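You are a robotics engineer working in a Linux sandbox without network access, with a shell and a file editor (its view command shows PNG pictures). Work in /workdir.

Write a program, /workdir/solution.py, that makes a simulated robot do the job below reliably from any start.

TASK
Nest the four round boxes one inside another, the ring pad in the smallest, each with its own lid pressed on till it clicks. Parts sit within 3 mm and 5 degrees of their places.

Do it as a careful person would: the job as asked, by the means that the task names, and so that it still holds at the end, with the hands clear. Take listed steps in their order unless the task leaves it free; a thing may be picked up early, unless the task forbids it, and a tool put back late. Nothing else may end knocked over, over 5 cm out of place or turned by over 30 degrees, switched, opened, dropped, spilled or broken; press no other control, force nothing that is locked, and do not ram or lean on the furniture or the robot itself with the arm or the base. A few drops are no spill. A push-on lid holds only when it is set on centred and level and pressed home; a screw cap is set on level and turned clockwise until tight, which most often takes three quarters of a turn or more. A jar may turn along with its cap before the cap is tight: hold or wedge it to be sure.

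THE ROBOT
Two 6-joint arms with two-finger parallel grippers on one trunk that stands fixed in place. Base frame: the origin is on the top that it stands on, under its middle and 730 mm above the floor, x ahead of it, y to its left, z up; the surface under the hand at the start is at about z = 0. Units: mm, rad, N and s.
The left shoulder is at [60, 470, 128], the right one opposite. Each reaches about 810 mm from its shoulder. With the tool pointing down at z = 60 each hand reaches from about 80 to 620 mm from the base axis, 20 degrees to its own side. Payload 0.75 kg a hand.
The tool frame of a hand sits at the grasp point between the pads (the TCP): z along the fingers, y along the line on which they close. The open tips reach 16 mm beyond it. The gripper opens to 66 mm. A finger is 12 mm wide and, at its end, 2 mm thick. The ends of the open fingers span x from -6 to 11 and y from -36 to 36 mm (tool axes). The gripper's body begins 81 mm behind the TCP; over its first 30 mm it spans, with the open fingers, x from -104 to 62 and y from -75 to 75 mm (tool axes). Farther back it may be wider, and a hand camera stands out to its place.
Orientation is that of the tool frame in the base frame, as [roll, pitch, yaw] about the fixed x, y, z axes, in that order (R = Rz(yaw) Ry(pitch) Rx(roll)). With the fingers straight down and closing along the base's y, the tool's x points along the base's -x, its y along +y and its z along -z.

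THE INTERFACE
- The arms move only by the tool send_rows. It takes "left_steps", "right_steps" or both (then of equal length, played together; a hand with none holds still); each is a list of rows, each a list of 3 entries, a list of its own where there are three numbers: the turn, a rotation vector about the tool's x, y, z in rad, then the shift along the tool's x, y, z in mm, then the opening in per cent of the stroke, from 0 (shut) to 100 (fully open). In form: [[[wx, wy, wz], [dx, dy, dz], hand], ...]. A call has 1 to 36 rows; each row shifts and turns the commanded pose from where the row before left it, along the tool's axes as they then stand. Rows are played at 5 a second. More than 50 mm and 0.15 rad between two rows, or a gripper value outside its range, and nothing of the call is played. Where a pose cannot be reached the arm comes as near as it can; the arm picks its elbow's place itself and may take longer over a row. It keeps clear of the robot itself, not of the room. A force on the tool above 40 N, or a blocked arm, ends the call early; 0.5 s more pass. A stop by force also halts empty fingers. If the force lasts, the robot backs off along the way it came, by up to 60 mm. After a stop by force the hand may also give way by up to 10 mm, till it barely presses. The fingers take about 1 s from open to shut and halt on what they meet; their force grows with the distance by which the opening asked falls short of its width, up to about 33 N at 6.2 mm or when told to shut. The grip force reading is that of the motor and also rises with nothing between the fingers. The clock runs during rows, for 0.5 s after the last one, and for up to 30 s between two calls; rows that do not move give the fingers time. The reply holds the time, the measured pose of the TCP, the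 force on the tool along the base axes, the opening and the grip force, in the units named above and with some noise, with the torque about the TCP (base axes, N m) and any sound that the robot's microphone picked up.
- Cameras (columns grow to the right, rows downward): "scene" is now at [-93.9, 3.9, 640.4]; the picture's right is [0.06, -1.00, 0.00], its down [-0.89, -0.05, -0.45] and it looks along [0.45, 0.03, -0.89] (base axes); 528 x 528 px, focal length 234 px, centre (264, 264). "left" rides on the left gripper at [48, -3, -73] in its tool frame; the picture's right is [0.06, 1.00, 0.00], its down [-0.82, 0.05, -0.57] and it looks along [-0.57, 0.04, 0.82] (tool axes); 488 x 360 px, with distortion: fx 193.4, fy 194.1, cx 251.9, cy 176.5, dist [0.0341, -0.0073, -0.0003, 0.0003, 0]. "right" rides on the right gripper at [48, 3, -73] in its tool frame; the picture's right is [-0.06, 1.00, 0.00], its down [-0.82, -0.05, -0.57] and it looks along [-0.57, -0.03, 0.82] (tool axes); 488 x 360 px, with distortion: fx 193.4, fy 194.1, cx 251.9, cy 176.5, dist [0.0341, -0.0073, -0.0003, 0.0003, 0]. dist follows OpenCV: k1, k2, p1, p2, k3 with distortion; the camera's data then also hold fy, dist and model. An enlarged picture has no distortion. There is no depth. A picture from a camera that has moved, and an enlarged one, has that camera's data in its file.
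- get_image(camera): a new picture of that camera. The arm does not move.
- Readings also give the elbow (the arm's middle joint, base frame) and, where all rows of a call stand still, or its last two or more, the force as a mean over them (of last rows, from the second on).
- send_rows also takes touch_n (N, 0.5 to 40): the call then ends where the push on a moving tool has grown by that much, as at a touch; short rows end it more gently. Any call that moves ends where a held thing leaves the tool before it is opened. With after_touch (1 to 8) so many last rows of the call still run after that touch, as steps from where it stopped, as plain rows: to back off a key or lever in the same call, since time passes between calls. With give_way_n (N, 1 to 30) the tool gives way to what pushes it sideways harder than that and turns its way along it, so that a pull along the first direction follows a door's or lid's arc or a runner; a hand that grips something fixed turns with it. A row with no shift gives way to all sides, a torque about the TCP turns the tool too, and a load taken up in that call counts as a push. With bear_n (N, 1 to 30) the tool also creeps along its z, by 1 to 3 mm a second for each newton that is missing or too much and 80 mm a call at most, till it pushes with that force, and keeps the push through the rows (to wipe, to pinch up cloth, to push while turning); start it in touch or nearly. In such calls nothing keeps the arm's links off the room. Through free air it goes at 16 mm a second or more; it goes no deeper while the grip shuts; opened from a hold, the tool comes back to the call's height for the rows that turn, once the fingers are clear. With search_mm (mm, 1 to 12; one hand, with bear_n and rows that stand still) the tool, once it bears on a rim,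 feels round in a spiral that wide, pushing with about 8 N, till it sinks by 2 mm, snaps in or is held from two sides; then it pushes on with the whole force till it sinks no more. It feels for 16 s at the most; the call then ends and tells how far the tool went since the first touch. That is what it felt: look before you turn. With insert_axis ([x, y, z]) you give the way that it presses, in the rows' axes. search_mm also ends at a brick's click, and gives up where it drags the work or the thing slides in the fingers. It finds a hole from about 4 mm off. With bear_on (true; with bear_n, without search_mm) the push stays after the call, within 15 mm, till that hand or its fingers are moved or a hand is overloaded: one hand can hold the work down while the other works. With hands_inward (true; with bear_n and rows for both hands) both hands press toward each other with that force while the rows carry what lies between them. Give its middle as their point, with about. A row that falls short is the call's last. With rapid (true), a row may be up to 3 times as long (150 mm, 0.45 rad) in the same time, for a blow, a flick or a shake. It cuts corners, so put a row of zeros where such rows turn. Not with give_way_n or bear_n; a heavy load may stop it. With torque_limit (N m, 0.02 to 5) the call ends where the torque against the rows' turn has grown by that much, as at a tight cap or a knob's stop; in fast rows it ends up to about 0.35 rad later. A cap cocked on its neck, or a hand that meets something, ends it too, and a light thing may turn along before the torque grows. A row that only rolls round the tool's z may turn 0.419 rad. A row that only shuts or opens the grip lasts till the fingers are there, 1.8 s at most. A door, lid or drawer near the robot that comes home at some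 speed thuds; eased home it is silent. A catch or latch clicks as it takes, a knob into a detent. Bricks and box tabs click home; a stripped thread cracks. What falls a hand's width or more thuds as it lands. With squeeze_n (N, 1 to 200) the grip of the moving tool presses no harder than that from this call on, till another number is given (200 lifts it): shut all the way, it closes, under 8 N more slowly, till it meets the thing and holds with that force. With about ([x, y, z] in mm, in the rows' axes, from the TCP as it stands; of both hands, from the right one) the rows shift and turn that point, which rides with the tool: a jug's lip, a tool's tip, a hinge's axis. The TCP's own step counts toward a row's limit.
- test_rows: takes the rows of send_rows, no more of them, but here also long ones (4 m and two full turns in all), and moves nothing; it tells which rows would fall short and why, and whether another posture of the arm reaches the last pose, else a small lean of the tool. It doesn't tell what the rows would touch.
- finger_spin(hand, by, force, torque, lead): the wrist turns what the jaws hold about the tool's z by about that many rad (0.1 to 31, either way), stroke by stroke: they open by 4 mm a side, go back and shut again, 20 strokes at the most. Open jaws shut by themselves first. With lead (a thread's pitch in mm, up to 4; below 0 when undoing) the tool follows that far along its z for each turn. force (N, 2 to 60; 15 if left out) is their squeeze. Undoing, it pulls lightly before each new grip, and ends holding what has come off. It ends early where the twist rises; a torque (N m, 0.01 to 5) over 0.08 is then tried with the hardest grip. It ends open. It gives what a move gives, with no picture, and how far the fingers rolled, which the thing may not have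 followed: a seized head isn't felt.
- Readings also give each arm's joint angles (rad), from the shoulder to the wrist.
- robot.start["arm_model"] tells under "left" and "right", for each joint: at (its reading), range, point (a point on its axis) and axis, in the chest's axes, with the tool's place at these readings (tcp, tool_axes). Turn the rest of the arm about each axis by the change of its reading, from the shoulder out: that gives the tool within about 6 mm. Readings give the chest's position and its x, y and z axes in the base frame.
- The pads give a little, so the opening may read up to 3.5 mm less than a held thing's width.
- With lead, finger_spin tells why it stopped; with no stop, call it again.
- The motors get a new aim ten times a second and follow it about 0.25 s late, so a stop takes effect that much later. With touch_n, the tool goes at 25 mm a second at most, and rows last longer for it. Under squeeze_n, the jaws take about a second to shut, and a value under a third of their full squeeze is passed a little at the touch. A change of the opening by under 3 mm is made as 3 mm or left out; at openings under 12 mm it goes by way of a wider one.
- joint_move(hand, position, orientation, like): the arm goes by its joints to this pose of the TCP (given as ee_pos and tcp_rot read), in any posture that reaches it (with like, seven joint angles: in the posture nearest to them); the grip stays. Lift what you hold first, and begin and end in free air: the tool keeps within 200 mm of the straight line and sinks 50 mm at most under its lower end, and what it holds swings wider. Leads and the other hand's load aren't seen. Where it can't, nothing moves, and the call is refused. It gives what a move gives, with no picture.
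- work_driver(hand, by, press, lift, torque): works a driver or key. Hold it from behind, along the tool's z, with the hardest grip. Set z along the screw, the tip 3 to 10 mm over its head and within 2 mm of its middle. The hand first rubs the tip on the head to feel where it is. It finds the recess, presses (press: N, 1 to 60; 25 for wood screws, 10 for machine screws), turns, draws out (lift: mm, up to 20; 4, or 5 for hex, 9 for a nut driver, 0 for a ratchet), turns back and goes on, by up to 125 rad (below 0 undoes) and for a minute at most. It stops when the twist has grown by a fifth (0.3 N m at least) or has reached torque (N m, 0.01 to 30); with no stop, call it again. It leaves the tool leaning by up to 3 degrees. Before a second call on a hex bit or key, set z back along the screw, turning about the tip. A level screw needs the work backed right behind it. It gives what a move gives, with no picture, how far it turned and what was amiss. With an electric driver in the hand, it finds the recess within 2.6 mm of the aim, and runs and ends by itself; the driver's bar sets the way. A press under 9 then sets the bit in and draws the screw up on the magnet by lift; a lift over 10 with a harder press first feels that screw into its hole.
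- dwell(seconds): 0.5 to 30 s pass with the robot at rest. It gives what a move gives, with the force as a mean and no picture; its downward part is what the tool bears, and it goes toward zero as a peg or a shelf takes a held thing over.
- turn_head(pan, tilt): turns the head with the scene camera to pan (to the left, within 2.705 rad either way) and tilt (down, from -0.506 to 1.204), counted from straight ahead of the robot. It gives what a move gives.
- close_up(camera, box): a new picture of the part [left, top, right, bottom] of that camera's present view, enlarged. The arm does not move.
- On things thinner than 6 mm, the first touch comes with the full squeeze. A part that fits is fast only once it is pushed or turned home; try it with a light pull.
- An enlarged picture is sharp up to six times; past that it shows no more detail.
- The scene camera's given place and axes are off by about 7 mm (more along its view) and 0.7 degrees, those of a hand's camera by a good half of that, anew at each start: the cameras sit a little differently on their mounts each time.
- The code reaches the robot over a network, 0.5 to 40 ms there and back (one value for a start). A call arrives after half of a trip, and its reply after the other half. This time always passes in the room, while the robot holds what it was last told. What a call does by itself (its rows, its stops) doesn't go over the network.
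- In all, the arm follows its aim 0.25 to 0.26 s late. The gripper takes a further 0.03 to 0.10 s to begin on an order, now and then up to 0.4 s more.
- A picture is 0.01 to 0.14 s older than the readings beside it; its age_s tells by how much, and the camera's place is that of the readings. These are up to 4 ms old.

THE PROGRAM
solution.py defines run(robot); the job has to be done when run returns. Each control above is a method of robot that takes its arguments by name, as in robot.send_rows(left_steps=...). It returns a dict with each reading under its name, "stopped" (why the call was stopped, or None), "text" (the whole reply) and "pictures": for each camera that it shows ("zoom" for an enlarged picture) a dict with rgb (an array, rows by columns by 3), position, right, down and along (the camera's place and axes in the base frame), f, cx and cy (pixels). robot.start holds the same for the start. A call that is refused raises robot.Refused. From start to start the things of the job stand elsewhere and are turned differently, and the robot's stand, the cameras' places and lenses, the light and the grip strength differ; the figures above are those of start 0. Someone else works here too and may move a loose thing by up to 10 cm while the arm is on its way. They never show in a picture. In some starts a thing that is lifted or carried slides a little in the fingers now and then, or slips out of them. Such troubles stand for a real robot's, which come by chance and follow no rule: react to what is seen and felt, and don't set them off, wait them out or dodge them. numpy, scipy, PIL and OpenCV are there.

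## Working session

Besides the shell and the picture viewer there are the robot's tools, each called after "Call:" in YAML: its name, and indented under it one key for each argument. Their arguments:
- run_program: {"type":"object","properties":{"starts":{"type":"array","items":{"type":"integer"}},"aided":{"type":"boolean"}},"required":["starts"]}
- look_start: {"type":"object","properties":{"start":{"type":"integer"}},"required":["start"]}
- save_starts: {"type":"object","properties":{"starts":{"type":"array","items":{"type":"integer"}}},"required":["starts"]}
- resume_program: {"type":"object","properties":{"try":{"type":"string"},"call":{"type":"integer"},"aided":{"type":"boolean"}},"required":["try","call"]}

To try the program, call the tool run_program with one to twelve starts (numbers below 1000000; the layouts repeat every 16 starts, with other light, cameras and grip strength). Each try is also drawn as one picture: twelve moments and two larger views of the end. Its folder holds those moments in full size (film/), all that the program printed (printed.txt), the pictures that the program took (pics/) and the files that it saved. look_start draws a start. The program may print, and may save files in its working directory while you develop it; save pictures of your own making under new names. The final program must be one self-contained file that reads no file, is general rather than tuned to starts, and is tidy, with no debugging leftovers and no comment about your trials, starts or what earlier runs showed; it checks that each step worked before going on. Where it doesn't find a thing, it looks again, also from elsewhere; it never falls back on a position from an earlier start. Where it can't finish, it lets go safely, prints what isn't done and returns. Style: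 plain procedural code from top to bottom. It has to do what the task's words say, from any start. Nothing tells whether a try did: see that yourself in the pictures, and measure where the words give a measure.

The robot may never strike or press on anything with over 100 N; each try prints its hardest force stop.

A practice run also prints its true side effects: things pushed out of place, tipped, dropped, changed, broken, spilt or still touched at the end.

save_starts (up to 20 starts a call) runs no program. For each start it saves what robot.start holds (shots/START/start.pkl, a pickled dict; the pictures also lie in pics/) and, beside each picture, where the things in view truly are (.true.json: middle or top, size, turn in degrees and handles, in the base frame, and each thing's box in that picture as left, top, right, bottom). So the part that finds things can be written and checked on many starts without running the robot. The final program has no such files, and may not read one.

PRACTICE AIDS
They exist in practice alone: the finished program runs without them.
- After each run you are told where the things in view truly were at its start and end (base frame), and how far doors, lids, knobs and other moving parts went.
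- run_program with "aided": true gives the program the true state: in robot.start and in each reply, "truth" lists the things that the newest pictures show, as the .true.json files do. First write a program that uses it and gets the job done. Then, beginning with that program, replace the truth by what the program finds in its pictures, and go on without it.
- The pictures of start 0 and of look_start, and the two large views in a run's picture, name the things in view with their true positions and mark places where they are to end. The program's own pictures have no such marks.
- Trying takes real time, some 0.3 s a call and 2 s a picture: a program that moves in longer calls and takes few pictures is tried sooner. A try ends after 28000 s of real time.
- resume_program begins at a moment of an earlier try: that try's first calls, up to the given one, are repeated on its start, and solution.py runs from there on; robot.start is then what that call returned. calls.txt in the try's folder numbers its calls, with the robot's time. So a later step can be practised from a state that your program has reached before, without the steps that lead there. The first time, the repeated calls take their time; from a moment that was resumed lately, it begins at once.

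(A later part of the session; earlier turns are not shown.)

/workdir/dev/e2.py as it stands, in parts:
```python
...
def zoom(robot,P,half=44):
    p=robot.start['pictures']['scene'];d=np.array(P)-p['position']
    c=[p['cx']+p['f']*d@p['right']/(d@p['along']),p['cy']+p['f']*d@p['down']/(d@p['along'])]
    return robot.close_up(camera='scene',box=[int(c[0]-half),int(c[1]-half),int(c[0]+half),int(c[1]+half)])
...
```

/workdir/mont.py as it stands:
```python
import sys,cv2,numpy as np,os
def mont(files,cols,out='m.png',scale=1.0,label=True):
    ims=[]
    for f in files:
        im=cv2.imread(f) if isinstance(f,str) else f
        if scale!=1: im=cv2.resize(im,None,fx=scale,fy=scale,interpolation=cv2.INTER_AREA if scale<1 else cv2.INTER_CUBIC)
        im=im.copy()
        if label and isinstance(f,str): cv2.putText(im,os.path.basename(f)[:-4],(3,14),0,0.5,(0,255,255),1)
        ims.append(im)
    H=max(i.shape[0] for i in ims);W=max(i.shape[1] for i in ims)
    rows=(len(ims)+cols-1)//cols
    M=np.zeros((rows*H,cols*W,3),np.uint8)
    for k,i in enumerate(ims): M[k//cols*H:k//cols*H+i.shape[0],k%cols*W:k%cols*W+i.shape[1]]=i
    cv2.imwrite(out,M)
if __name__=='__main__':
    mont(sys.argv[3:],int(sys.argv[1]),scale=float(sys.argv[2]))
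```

```bash
cd /workdir; head -70 runs/006_start5/printed.txt; python3 mont.py 4 1 $(ls runs/006_start5/pics/*_right.png | sed -n '2p;27,33p')  $(ls runs/006_start5/pics/*_left.png | sed -n '2p;27,33p')
```

```text
    [-234.2 -494.8  543.5    1.1  -58.8 -632.5] [  7.2  13.4 -21.5  -5.3  17.2   8.4] [  3.7  -2.6 -12.5  -1.3  12.2   4.4]
left [250. 380. 250.] ['4.1/11'] [  7.2  13.4 -21.5  -5.3  17.2   8.4]
    [ 199.2   99.   102.5   -0.7 -212.3 -697.4] [ -3.8   1.8 -15.2   4.4   7.4  -3.2] [-0.3 17.8 -6.2  4.4  2.4 -7.2]
    [ -3.8   1.8 -15.2   4.4   7.4  -3.2] [ 1.2 -5.3  6.2  2.   0.7  1.8] [ -6.   12.5 -18.    6.   13.1  -5.4]
    [ 1.2 -5.3  6.2  2.   0.7  1.8] [ 0.3 -2.8 -6.2 -3.9 -1.4 -1.1] [  1.2 -22.3  -6.2   2.1   6.6   1.5]
    [ 0.3 -2.8 -6.2 -3.9 -1.4 -1.1] [ 0.7 -0.1  5.8  6.   0.2 -0.8] [ -1.6 -22.4 -18.4   0.1   3.2  -3.3]
right [275. -35. 170.] ['4.2/8', '2.0/3', '3.6/11', '2.6/8'] [-2.3 -6.4 -9.4  4.1  8.2 -2.5]
    [-35.6  38.4 -57.1   5.9  24.6 -37. ] [ 2.1  7.6  4.8 -0.7 -7.2 -0.3] [ -3.6  17.3 -13.7   7.4   6.   -6.8]
right [295. -35. 170.] ['5.4/6'] [-0.1  1.3 -4.7  3.4  1.  -2.8]
    [ 38.4 -30.9  67.7  -0.7 -31.6  36. ] [ -2.6 -16.3   5.8   1.2  -1.    2. ] [  0.8 -31.1  10.1   4.6  -4.9   3.2]
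    [ -2.6 -16.3   5.8   1.2  -1.    2. ] [ 0.3  4.  -7.5  1.4  7.2 -3.1] [ -5.9 -27.1   2.7   8.8   2.3   0.1]
    [ 0.3  4.  -7.5  1.4  7.2 -3.1] [-0.6  0.5  8.1 -4.4 -2.6  5. ] [ 0.5  5.5 -7.2  4.4  9.7 -2.9]
    [-0.6  0.5  8.1 -4.4 -2.6  5. ] [  2.7   0.9 -13.8   4.4   6.8  -5.8] [-3.8  6.4 -3.   0.7  6.5 -0.7]
right [275. -35. 170.] ['6.5/12', '0.6/5', '3.1/9', '4.5/11'] [ -0.3  -9.6 -12.    4.7  11.5  -4.7]
    [ 40.3 -33.3  41.    4.4 -13.8  31.9] [-2.5 -3.5 10.2  1.1 -9.   4.1] [  0.7 -29.1   7.2   9.8  -2.5   3.4]
right [255. -35. 170.] ['1.8/7'] [ -2.8 -13.1  -1.8   5.8   2.5  -0.6]
    [-40.1  30.7 -44.6   1.   11.6 -33.5] [ 2.   5.2  8.3 -0.5 -8.2 -1.4] [-4.2  8.1 -2.6  9.3 -0.8 -5.9]
    [ 2.   5.2  8.3 -0.5 -8.2 -1.4] [-1.8 -1.3 -3.9  1.   7.  -1.2] [ 1.   6.8 11.6  6.3 -3.8 -3.1]
    [-1.8 -1.3 -3.9  1.   7.  -1.2] [ 1.8 -1.1 -0.2 -1.3  2.6 -1.5] [ -4.2 -26.4  -6.6   7.9   8.9  -3.5]
    [ 1.8 -1.1 -0.2 -1.3  2.6 -1.5] [-1.3  0.2 -2.   2.  -5.8 -2.7] [  1.5 -26.2   0.4   2.    3.1  -8.6]
right [275. -35. 170.] ['5.1/6', '2.0/2', '1.0/4', '1.7/8'] [ -2.  -10.2   2.4   6.   -1.9  -4.6]
    [  16.3   77.8 -129.9    2.    44.5   14.9] [-0.3  5.2 -8.4 -2.6  7.9  0.2] [  1.2  11.  -15.    7.4  11.   -0.5]
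right [275. -15. 170.] ['0.7/5'] [-2.3 -5.  -6.   3.4  6.  -4.5]
    [-17.9 -72.4 119.5  -2.6 -42.4 -17.4] [ 2.  -3.3 -5.4  4.8  4.6  2.5] [ -3.8 -24.2  -2.4   4.2   5.5  -6. ]
    [ 2.  -3.3 -5.4  4.8  4.6  2.5] [-3.7 -1.   1.6 -2.  -2.2 -3.1] [ -0.5 -25.3 -18.8  10.2  13.3  -1.1]
    [-3.7 -1.   1.6 -2.  -2.2 -3.1] [ 3.8 -0.7  1.2  1.8  0.2  3.4] [ -3.7 -26.    0.4   4.    3.5  -5.7]
    [ 3.8 -0.7  1.2  1.8  0.2  3.4] [-3.2 -0.9  0.7 -3.9 -1.  -4.6] [  0.1 -26.8   1.1   8.1   7.5  -2.2]
right [275. -35. 170.] ['3.7/6', '2.2/3', '2.2/2', '2.3/4'] [ -3.4 -10.8  -7.9   4.1   8.5  -6.2]
    [-22.1 -71.  112.2  -4.  -42.4 -23.5] [ 2.8  2.2  2.9 -0.  -2.   3.4] [ -4.1 -24.6   4.    0.    1.5  -6.9]
right [275. -55. 170.] ['2.3/3'] [-0.6 -8.6 -5.   4.   6.5 -2.9]
    [  21.7   72.4 -108.6   -0.    39.3   22.3] [-1.5  7.2  0.6 -0.9 -4.6 -0.9] [  1.4  14.6 -13.4   3.1   6.9   0.2]
    [-1.5  7.2  0.6 -0.9 -4.6 -0.9] [ 0.2 -3.7 -1.9  3.1  3.   0.8] [-5.4 10.9  2.7  3.1 -0.2 -3. ]
    [ 0.2 -3.7 -1.9  3.1  3.   0.8] [ 0.4 -0.8 -2.1 -4.3 -0.3  1. ] [ -1.5 -21.9 -17.4   6.8   9.5  -2.7]
    [ 0.4 -0.8 -2.1 -4.3 -0.3  1. ] [ 0.1  1.3  6.3  1.6 -1.7  3.7] [  1.7 -20.6 -11.1   0.4   2.8  -0.1]
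right [275. -35. 170.] ['4.0/3', '2.5/4', '1.3/5', '2.7/7'] [-1.8 -4.6 -2.1  4.4  4.5 -3.8]
    [  0.1   3.7 -64.4   1.6  66.5   3.7] [ 0.5  0.3 -2.8 -2.2 -0.1  3. ] [ -1.3  11.6 -13.9   6.3   9.4   3.2]
right [275. -35. 190.] ['0.9/4'] [-1.8 -4.4 -4.9  2.3  4.4 -0.8]
    [  0.5  -2.2  67.9  -2.2 -68.3   3. ] [-0.2 -3.   6.2  1.6 -3.5  2.4] [  1.5 -23.4  10.3  -0.2  -4.1   5.6]
    [-0.2 -3.   6.2  1.6 -3.5  2.4] [-0.8 -2.3  2.4  0.6 -0.2 -6.2] [ -2.8 -25.7  12.7   8.4  -4.3  -0.6]
    [-0.8 -2.3  2.4  0.6 -0.2 -6.2] [ 0.6 -2.2 -5.1  0.3  1.1  3.2] [ -4.9 -27.9   7.7   4.7   1.8  -5.4]
    [ 0.6 -2.2 -5.1  0.3  1.1  3.2] [ -0.4  -0.4 -10.   -0.4  10.5   2.2] [  1.7 -28.4 -20.3   4.   16.1   4.9]
right [275. -35. 170.] ['0.8/3', '0.7/5', '2.7/7', '3.2/3'] [ -1.8 -12.4 -11.3   4.4  11.1   0.9]
    [ -0.4   2.6  51.9  -0.4 -54.4   2.2] [ 0.7  2.4 -2.3  0.7 -4.4 -3.7] [-4.6  6.1 -4.6  5.1  1.7  1.1]
right [275. -35. 150.] ['1.6/6'] [ -1.1  -9.9 -13.6   4.4   6.7  -2.9]
    [  0.7  -0.6 -64.1   0.7  60.4  -3.7] [-4.1  0.8  5.9  0.4  2.3 -3.5] [ -1.7 -25.1 -16.6   4.8  14.1 -10.4]
    [-4.1  0.8  5.9  0.4  2.3 -3.5] [ 3.5  1.7 -3.8  0.9 -1.2  4.1] [-5.2  8.6 -2.4  5.3 12.9 -6.3]
    [ 3.5  1.7 -3.8  0.9 -1.2  4.1] [-0.6 -0.3  6.8 -2.9 -2.8 -2. ] [  1.3   8.4 -13.7   5.5   0.1  -0.3]
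    [-0.6 -0.3  6.8 -2.9 -2.8 -2. ] [-0.1 -0.  -5.9  5.   2.8 -1.5] [-5.8 -7.7 -1.6  2.6  2.9 -9.8]
right [275. -35. 170.] ['3.3/9', '2.2/3', '2.2/5', '2.1/6'] [ -2.3  -7.6 -10.6   6.6   7.9  -5.8]
    [ -19.   -69.9  108.3   51.4 -130.3  -24.8] [ 0.5 -3.9  6.6 -7.  -3.1  7.2] [ -5.3 -27.6   5.    3.5  -0.2  -2.6]
right [275. -35. 170.] ['1.5/9'] [ -1.8 -11.6  -4.   -0.5   4.8   1.4]
    [  19.4   65.9 -107.7  -53.4  130.1   30.5] [-0.2  7.2  2.1  2.4 -5.7  0.4] [  1.5  11.6 -10.9  -2.1   4.2   5.9]
    [-0.2  7.2  2.1  2.4 -5.7  0.4] [-0.5  1.7 -5.4  0.8  5.6  0.1] [-2.5 13.3  1.7  6.7 -0.3  1.9]
right [275. -35. 170.] ['4.2/4', '0.8/2'] [-2.  -2.7 -7.3  2.7  4.7  1.9]
    [  17.    78.9 -129.3  -42.2  142.6   13.9] [-0.9  3.  -4.3  2.6  3.8 -4.8] [  0.6  16.3 -20.6   1.3  13.5   1.1]
right [275. -35. 170.] ['0.3/6'] [ -2.9   0.3 -11.6   5.3   8.5  -2.9]
    [ -18.4  -74.1  119.5   45.6 -133.3  -18.6] [ -0.5 -10.    4.8   1.6  -4.4  -2.9] [ -6.9 -25.7   2.2  10.9  -0.9  -9.8]
    [ -0.5 -10.    4.8   1.6  -4.4  -2.9] [ 3.3 -3.3  2.  -6.9  0.7  8.9] [ -3.6 -28.9   4.1   4.   -0.2  -0.8]
right [275. -35. 170.] ['3.4/10', '1.2/9'] [ -0.1 -12.9  -4.9   0.    4.8   3.2]
    [-32.9  35.1 -57.3  81.3  69.  -23.8] [ 1.9 10.1  2.3 -0.8 -3.8 -2.5] [ -1.7  13.1 -11.6   3.2   6.   -3.3]
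right [275. -35. 170.] ['5.7/9'] [ 1.8 -2.9 -2.6 -0.8  1.   0.7]
    [ 38.  -28.3  61.6 -88.9 -72.2  30.2] [-3.2 -5.8 -6.9  4.6  7.7  2.3] [  2.1 -24.7  -0.5  -0.2   3.6   7. ]
    [-3.2 -5.8 -6.9  4.6  7.7  2.3] [ 1.1 -1.1  1.8 -2.  -2.3 -6.3] [ -3.8 -25.8 -16.6   5.8  11.3   0.7]
right [275. -35. 170.] ['5.0/9', '0.1/8'] [-0.3 -9.8 -7.6  1.8  6.3 -3.3]
    [ 38.6 -35.1  59.7 -93.4 -66.9  35.7] [-3.4  1.9 -3.4  4.5  2.4  1.1] [ -0.2 -23.9  -2.    2.3   3.7   1.8]
right [275. -35. 170.] ['0.8/7'] [ -3.7  -7.9 -11.    6.3   8.7  -2.2]
    [-40.9  35.9 -61.2  95.9  67.  -40.9] [ 4.8  8.7  0.2 -5.6 -3.7  3.4] [ -2.4  16.8 -19.8   4.7  10.1  -2.8]
    [ 4.8  8.7  0.2 -5.6 -3.7  3.4] [-4.  -0.2 -0.7  3.1  7.4 -5.4] [  0.6  16.6 -11.4  -0.3   7.4  -0.2]
right [275. -35. 170.] ['4.6/8', '1.9/7'] [ -2.9   0.6 -10.8   3.7  12.4  -4.2]
    [  -4.    -0.2   -0.6    2.9    7.4 -205.4] [ 2.6 -2.   4.2 -1.6 -6.2  4.2] [ -3.8  -1.4 -15.6   6.1  11.2  -4. ]
```

View /workdir/m.png

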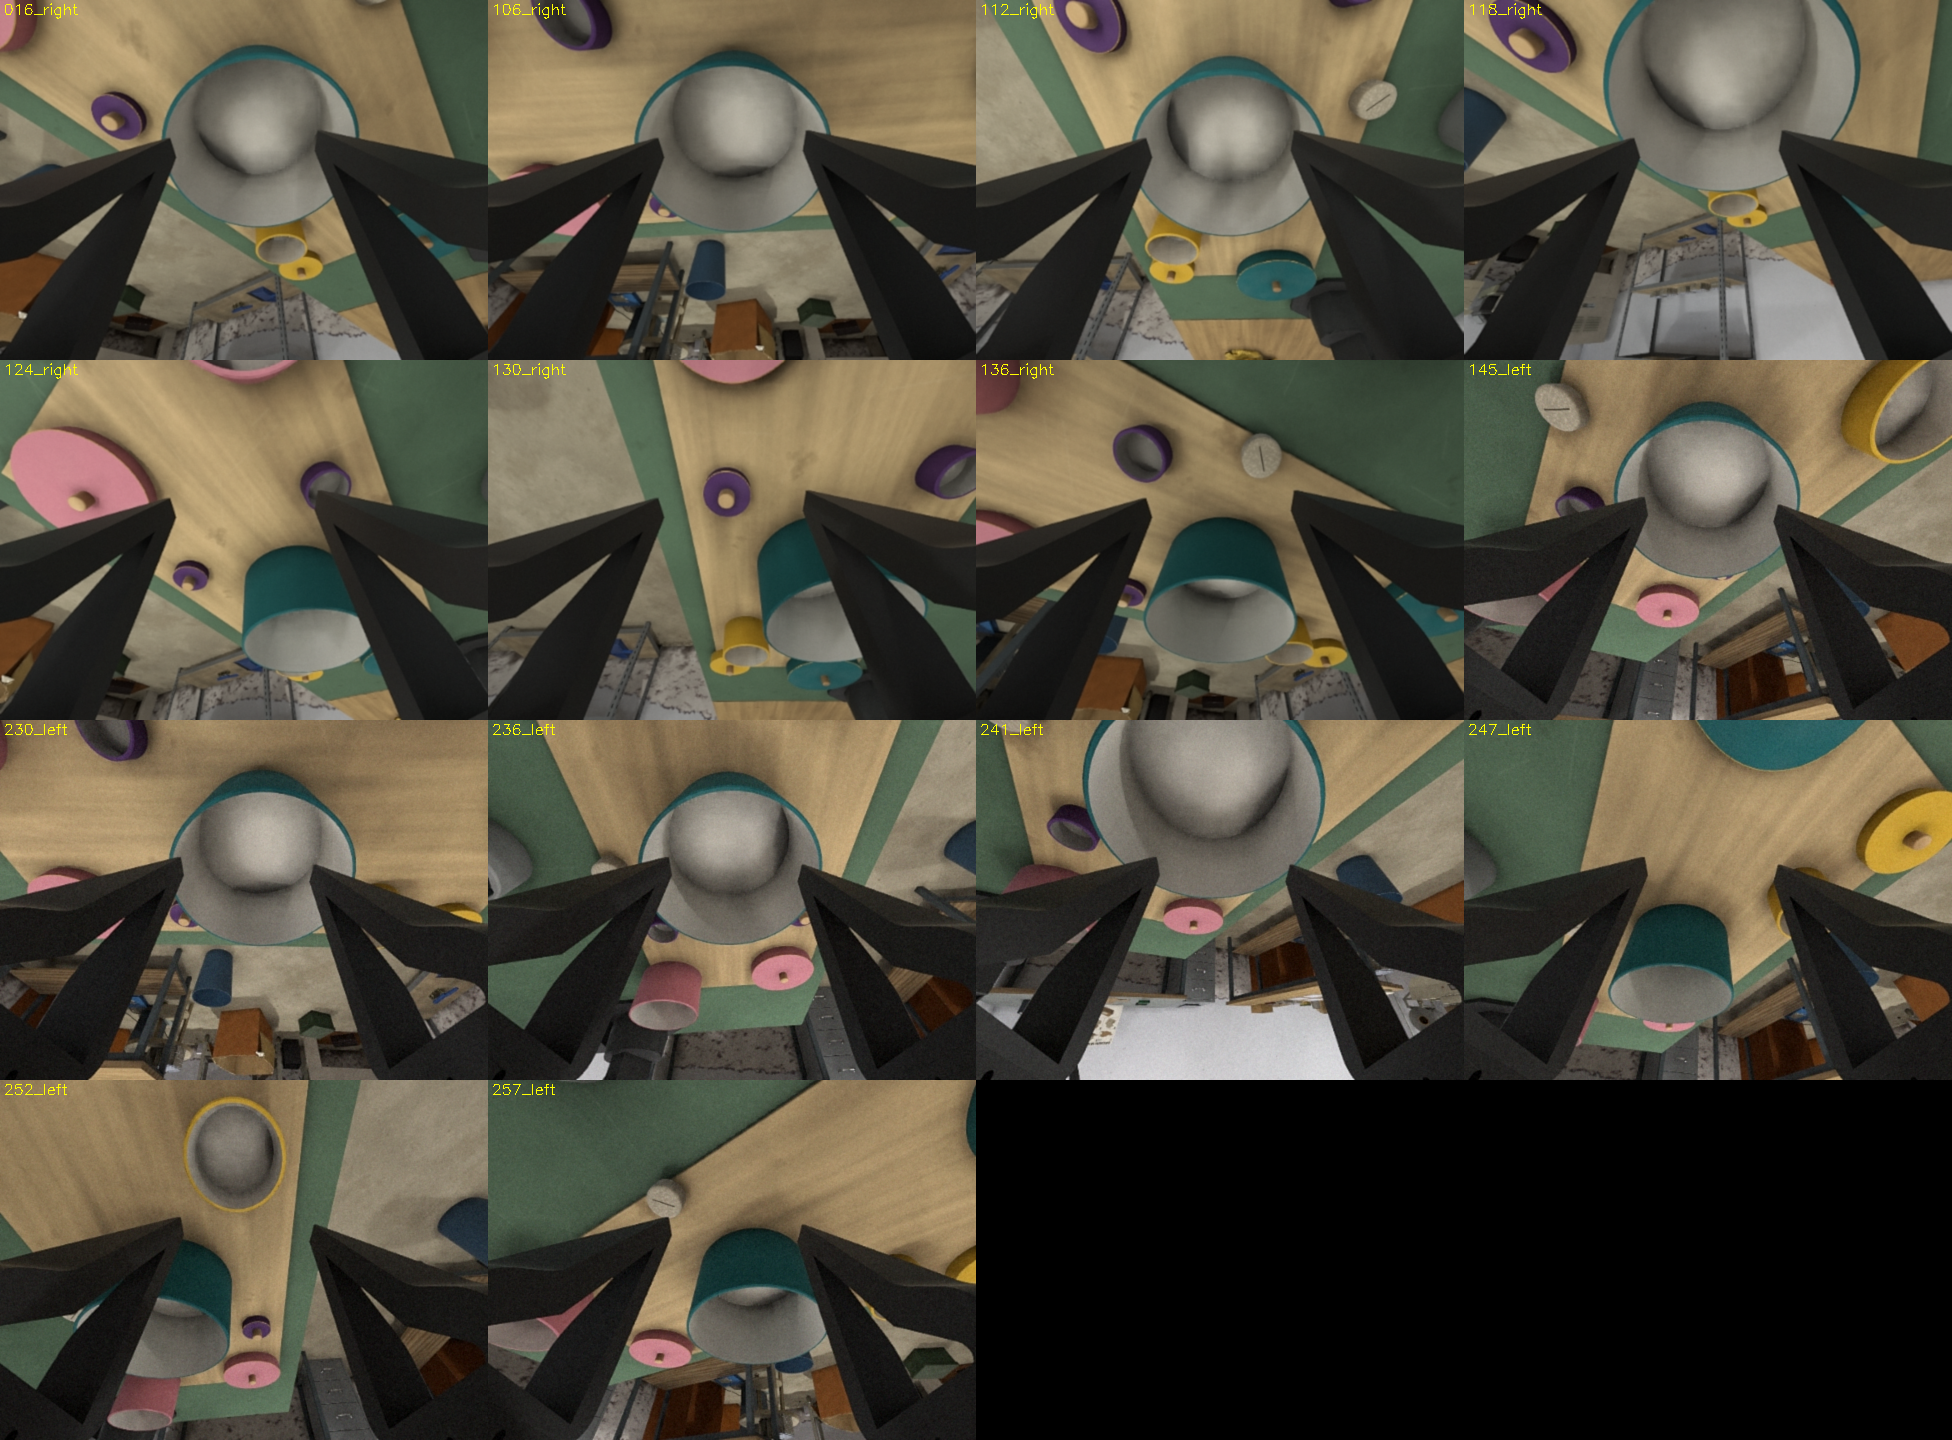

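```bash
cd /workdir; ls runs/006_start5/pics/*zoom.png | tr '\n' ' '; python3 - <<'E'
import cv2,glob
from mont import mont
z=sorted(glob.glob('runs/006_start5/pics/*zoom.png'))
a=cv2.imread('runs/004_start0/pics/007_zoom.png')[205:375,160:345]
b=cv2.imread('runs/004_start0/pics/003_zoom.png')[190:360,25:300]
c=cv2.imread('runs/004_start0/pics/008_zoom.png')[230:330,180:300]
up=lambda i,k:cv2.resize(i,None,fx=k,fy=k,interpolation=cv2.INTER_NEAREST)[:528,:528]
mont([z[10],z[11],z[12],up(a,3),up(b[:,100:],3),up(c,4.4)],3)
E
```

```text
runs/006_start5/pics/001_zoom.png runs/006_start5/pics/002_zoom.png runs/006_start5/pics/003_zoom.png runs/006_start5/pics/004_zoom.png runs/006_start5/pics/005_zoom.png runs/006_start5/pics/006_zoom.png runs/006_start5/pics/007_zoom.png runs/006_start5/pics/008_zoom.png runs/006_start5/pics/009_zoom.png runs/006_start5/pics/017_zoom.png runs/006_start5/pics/107_zoom.png runs/006_start5/pics/113_zoom.png runs/006_start5/pics/119_zoom.png runs/006_start5/pics/125_zoom.png runs/006_start5/pics/131_zoom.png runs/006_start5/pics/137_zoom.png runs/006_start5/pics/146_zoom.png runs/006_start5/pics/231_zoom.png runs/006_start5/pics/237_zoom.png runs/006_start5/pics/242_zoom.png runs/006_start5/pics/248_zoom.png runs/006_start5/pics/253_zoom.png runs/006_start5/pics/258_zoom.png 
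```

View /workdir/m.png

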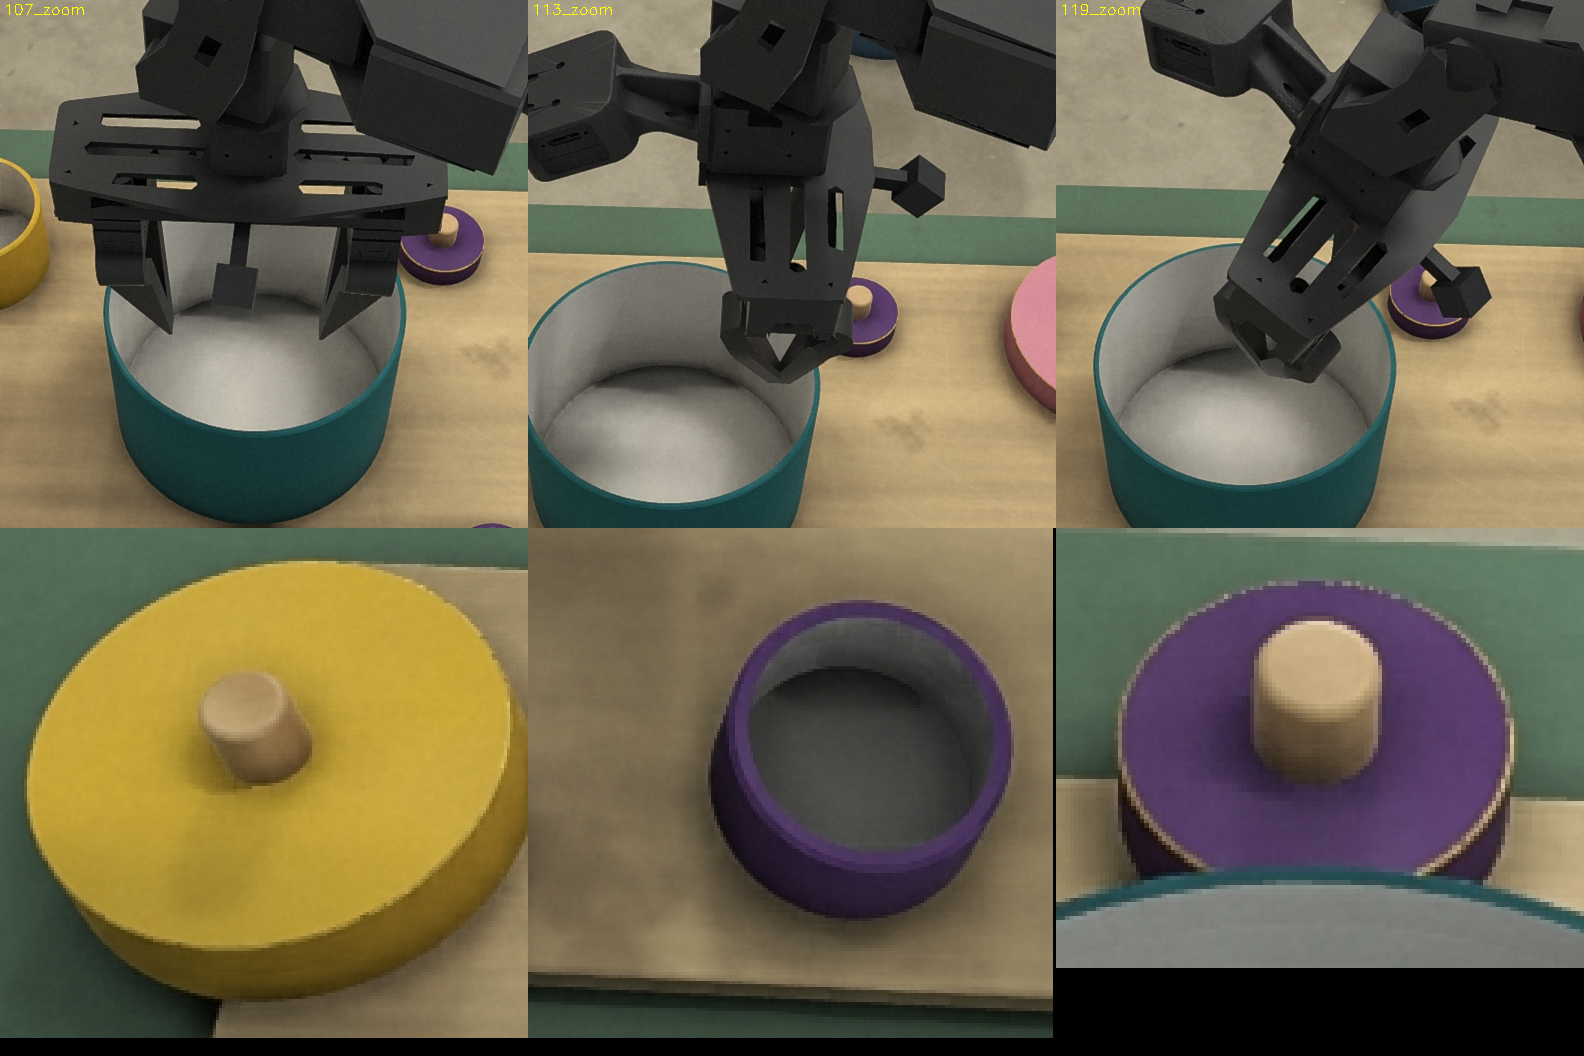

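```bash
cd /workdir; cat > dev/col.py <<'E'
import pickle,json,numpy as np,cv2,sys
import glob
def hs(im):
    im=im.astype(np.float32);R,G,B=im[...,0],im[...,1],im[...,2]
    a=R-(G+B)/2;b=(G-B)*.866
    return np.degrees(np.arctan2(b,a))%360,np.hypot(a,b)/(im.max(-1)+12)
H=np.zeros((100,360))
for d in glob.glob('shots/*'):
    s=pickle.load(open(d+'/start.pkl','rb'))
    for c,p in s['pictures'].items():
        im=cv2.GaussianBlur(p['rgb'],(0,0),.8)
        for t in json.load(open(f'{d}/pics/000_{c}.true.json'))['things']:
            l,u,r,b=t['box'];x=im[max(u,0):b,max(l,0):r]
            if x.size==0: continue
            h,sa=hs(x);w=0.1 if 'board' in t['name'] else 4 if 'purple' in t['name'] else 1
            np.add.at(H,(np.clip((sa*100).astype(int),0,99).ravel(),h.astype(int).ravel()%360),w)
I=np.log1p(H);I=(I/I.max()*255).astype(np.uint8);I=cv2.applyColorMap(cv2.resize(I,None,fx=4,fy=6,interpolation=0),cv2.COLORMAP_JET)
for x in range(0,360,20): cv2.line(I,(x*4,0),(x*4,600),(255,255,255),1);cv2.putText(I,str(x),(x*4+2,12),0,.45,(255,255,255),1)
for y in range(0,100,10): cv2.line(I,(0,y*6),(1440,y*6),(255,255,255),1);cv2.putText(I,str(y),(2,y*6+14),0,.45,(255,255,255),1)
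cv2.imwrite('m.png',I)
E
python3 dev/col.py
```

```text
Traceback (most recent call last):
  File "/workdir/dev/col.py", line 13, in <module>
    l,u,r,b=t['box'];x=im[max(u,0):b,max(l,0):r]
            ~^^^^^^^
KeyError: 'box'
```

View /workdir/m.png

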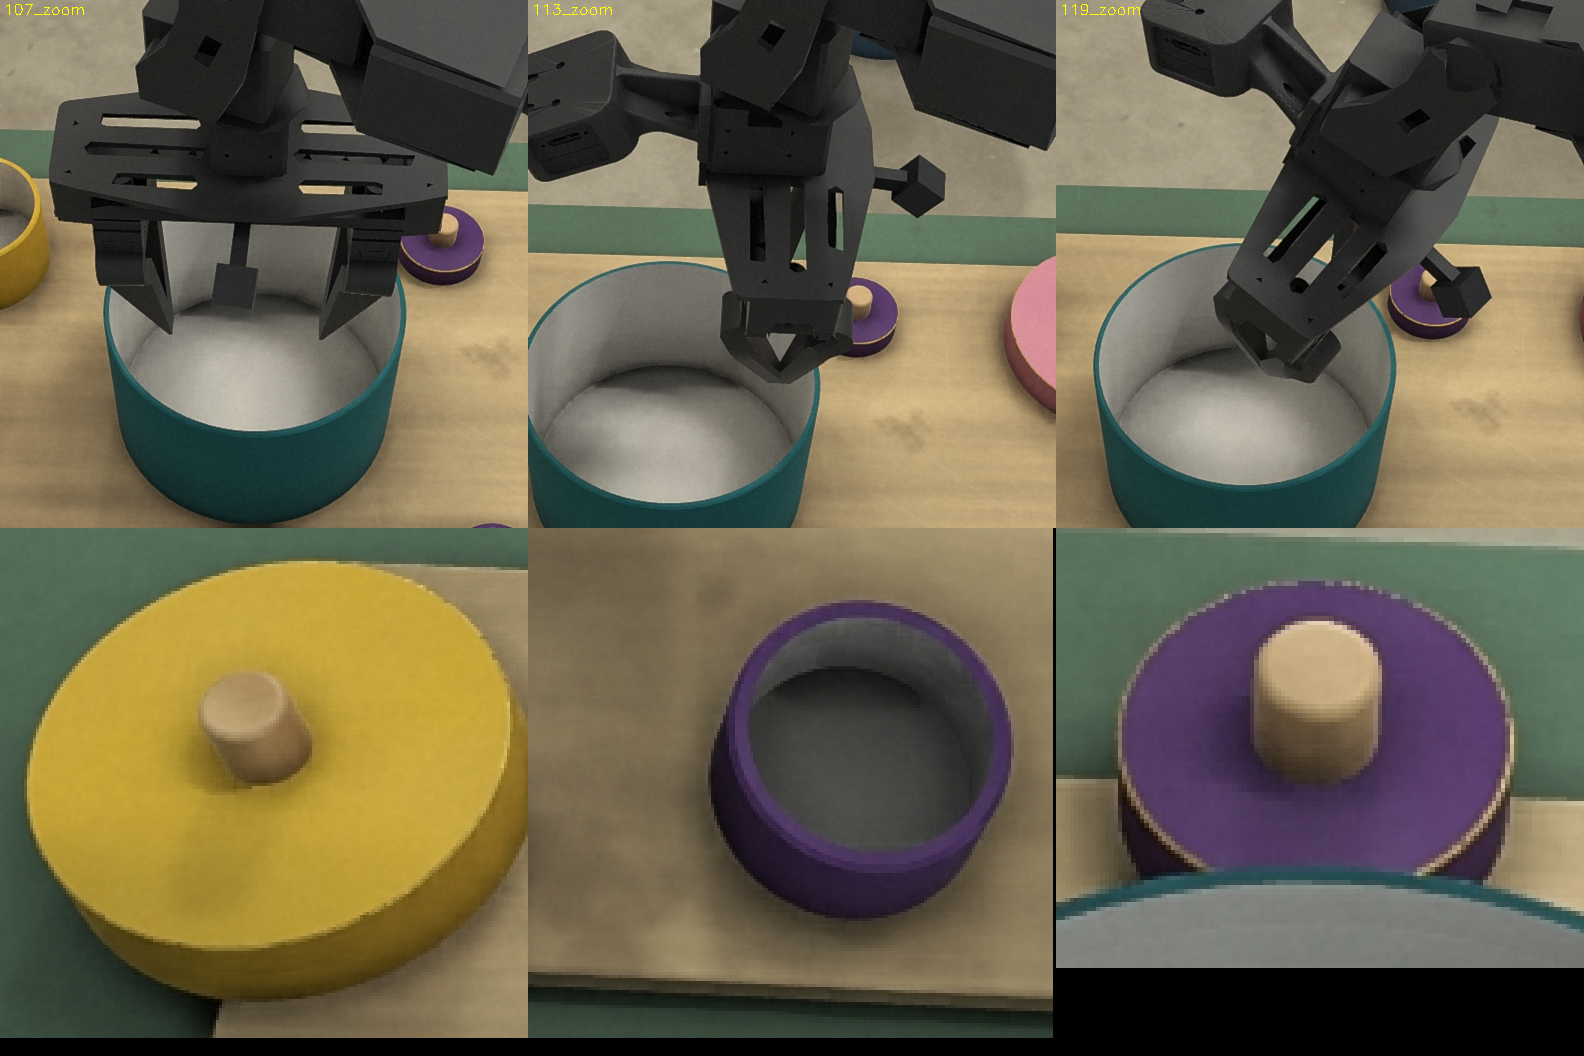

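Call:
save_starts:
  starts: [16,17,18,19,20,21,22,23,24,25,26,27,28,29,30,31,32,33,34,35]

```text
shots/16: start.pkl, pics/000_scene.true.json, pics/000_right.true.json, pics/000_left.true.json
shots/17: start.pkl, pics/000_scene.true.json, pics/000_right.true.json, pics/000_left.true.json
shots/18: start.pkl, pics/000_scene.true.json, pics/000_right.true.json, pics/000_left.true.json
shots/19: start.pkl, pics/000_scene.true.json, pics/000_right.true.json, pics/000_left.true.json
shots/20: start.pkl, pics/000_scene.true.json, pics/000_right.true.json, pics/000_left.true.json
shots/21: start.pkl, pics/000_scene.true.json, pics/000_right.true.json, pics/000_left.true.json
shots/22: start.pkl, pics/000_scene.true.json, pics/000_right.true.json, pics/000_left.true.json
shots/23: start.pkl, pics/000_scene.true.json, pics/000_right.true.json, pics/000_left.true.json
shots/24: start.pkl, pics/000_scene.true.json, pics/000_right.true.json, pics/000_left.true.json
shots/25: start.pkl, pics/000_scene.true.json, pics/000_right.true.json, pics/000_left.true.json
shots/26: start.pkl, pics/000_scene.true.json, pics/000_right.true.json, pics/000_left.true.json
shots/27: start.pkl, pics/000_scene.true.json, pics/000_right.true.json, pics/000_left.true.json
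shots/28: start.pkl, pics/000_scene.true.json, pics/000_right.true.json, pics/000_left.true.json
shots/29: start.pkl, pics/000_scene.true.json, pics/000_right.true.json, pics/000_left.true.json
shots/30: start.pkl, pics/000_scene.true.json, pics/000_right.true.json, pics/000_left.true.json
shots/31: start.pkl, pics/000_scene.true.json, pics/000_right.true.json, pics/000_left.true.json
shots/32: start.pkl, pics/000_scene.true.json, pics/000_right.true.json, pics/000_left.true.json
shots/33: start.pkl, pics/000_scene.true.json, pics/000_right.true.json, pics/000_left.true.json
shots/34: start.pkl, pics/000_scene.true.json, pics/000_right.true.json, pics/000_left.true.json
shots/35: start.pkl, pics/000_scene.true.json, pics/000_right.true.json, pics/000_left.true.json
```

```bash
cd /workdir; sed -i "s/            l,u,r,b=t\['box'\]/            if 'box' not in t: continue\n            l,u,r,b=t['box']/" dev/col.py; python3 dev/col.py
```

```text
(no output)
```

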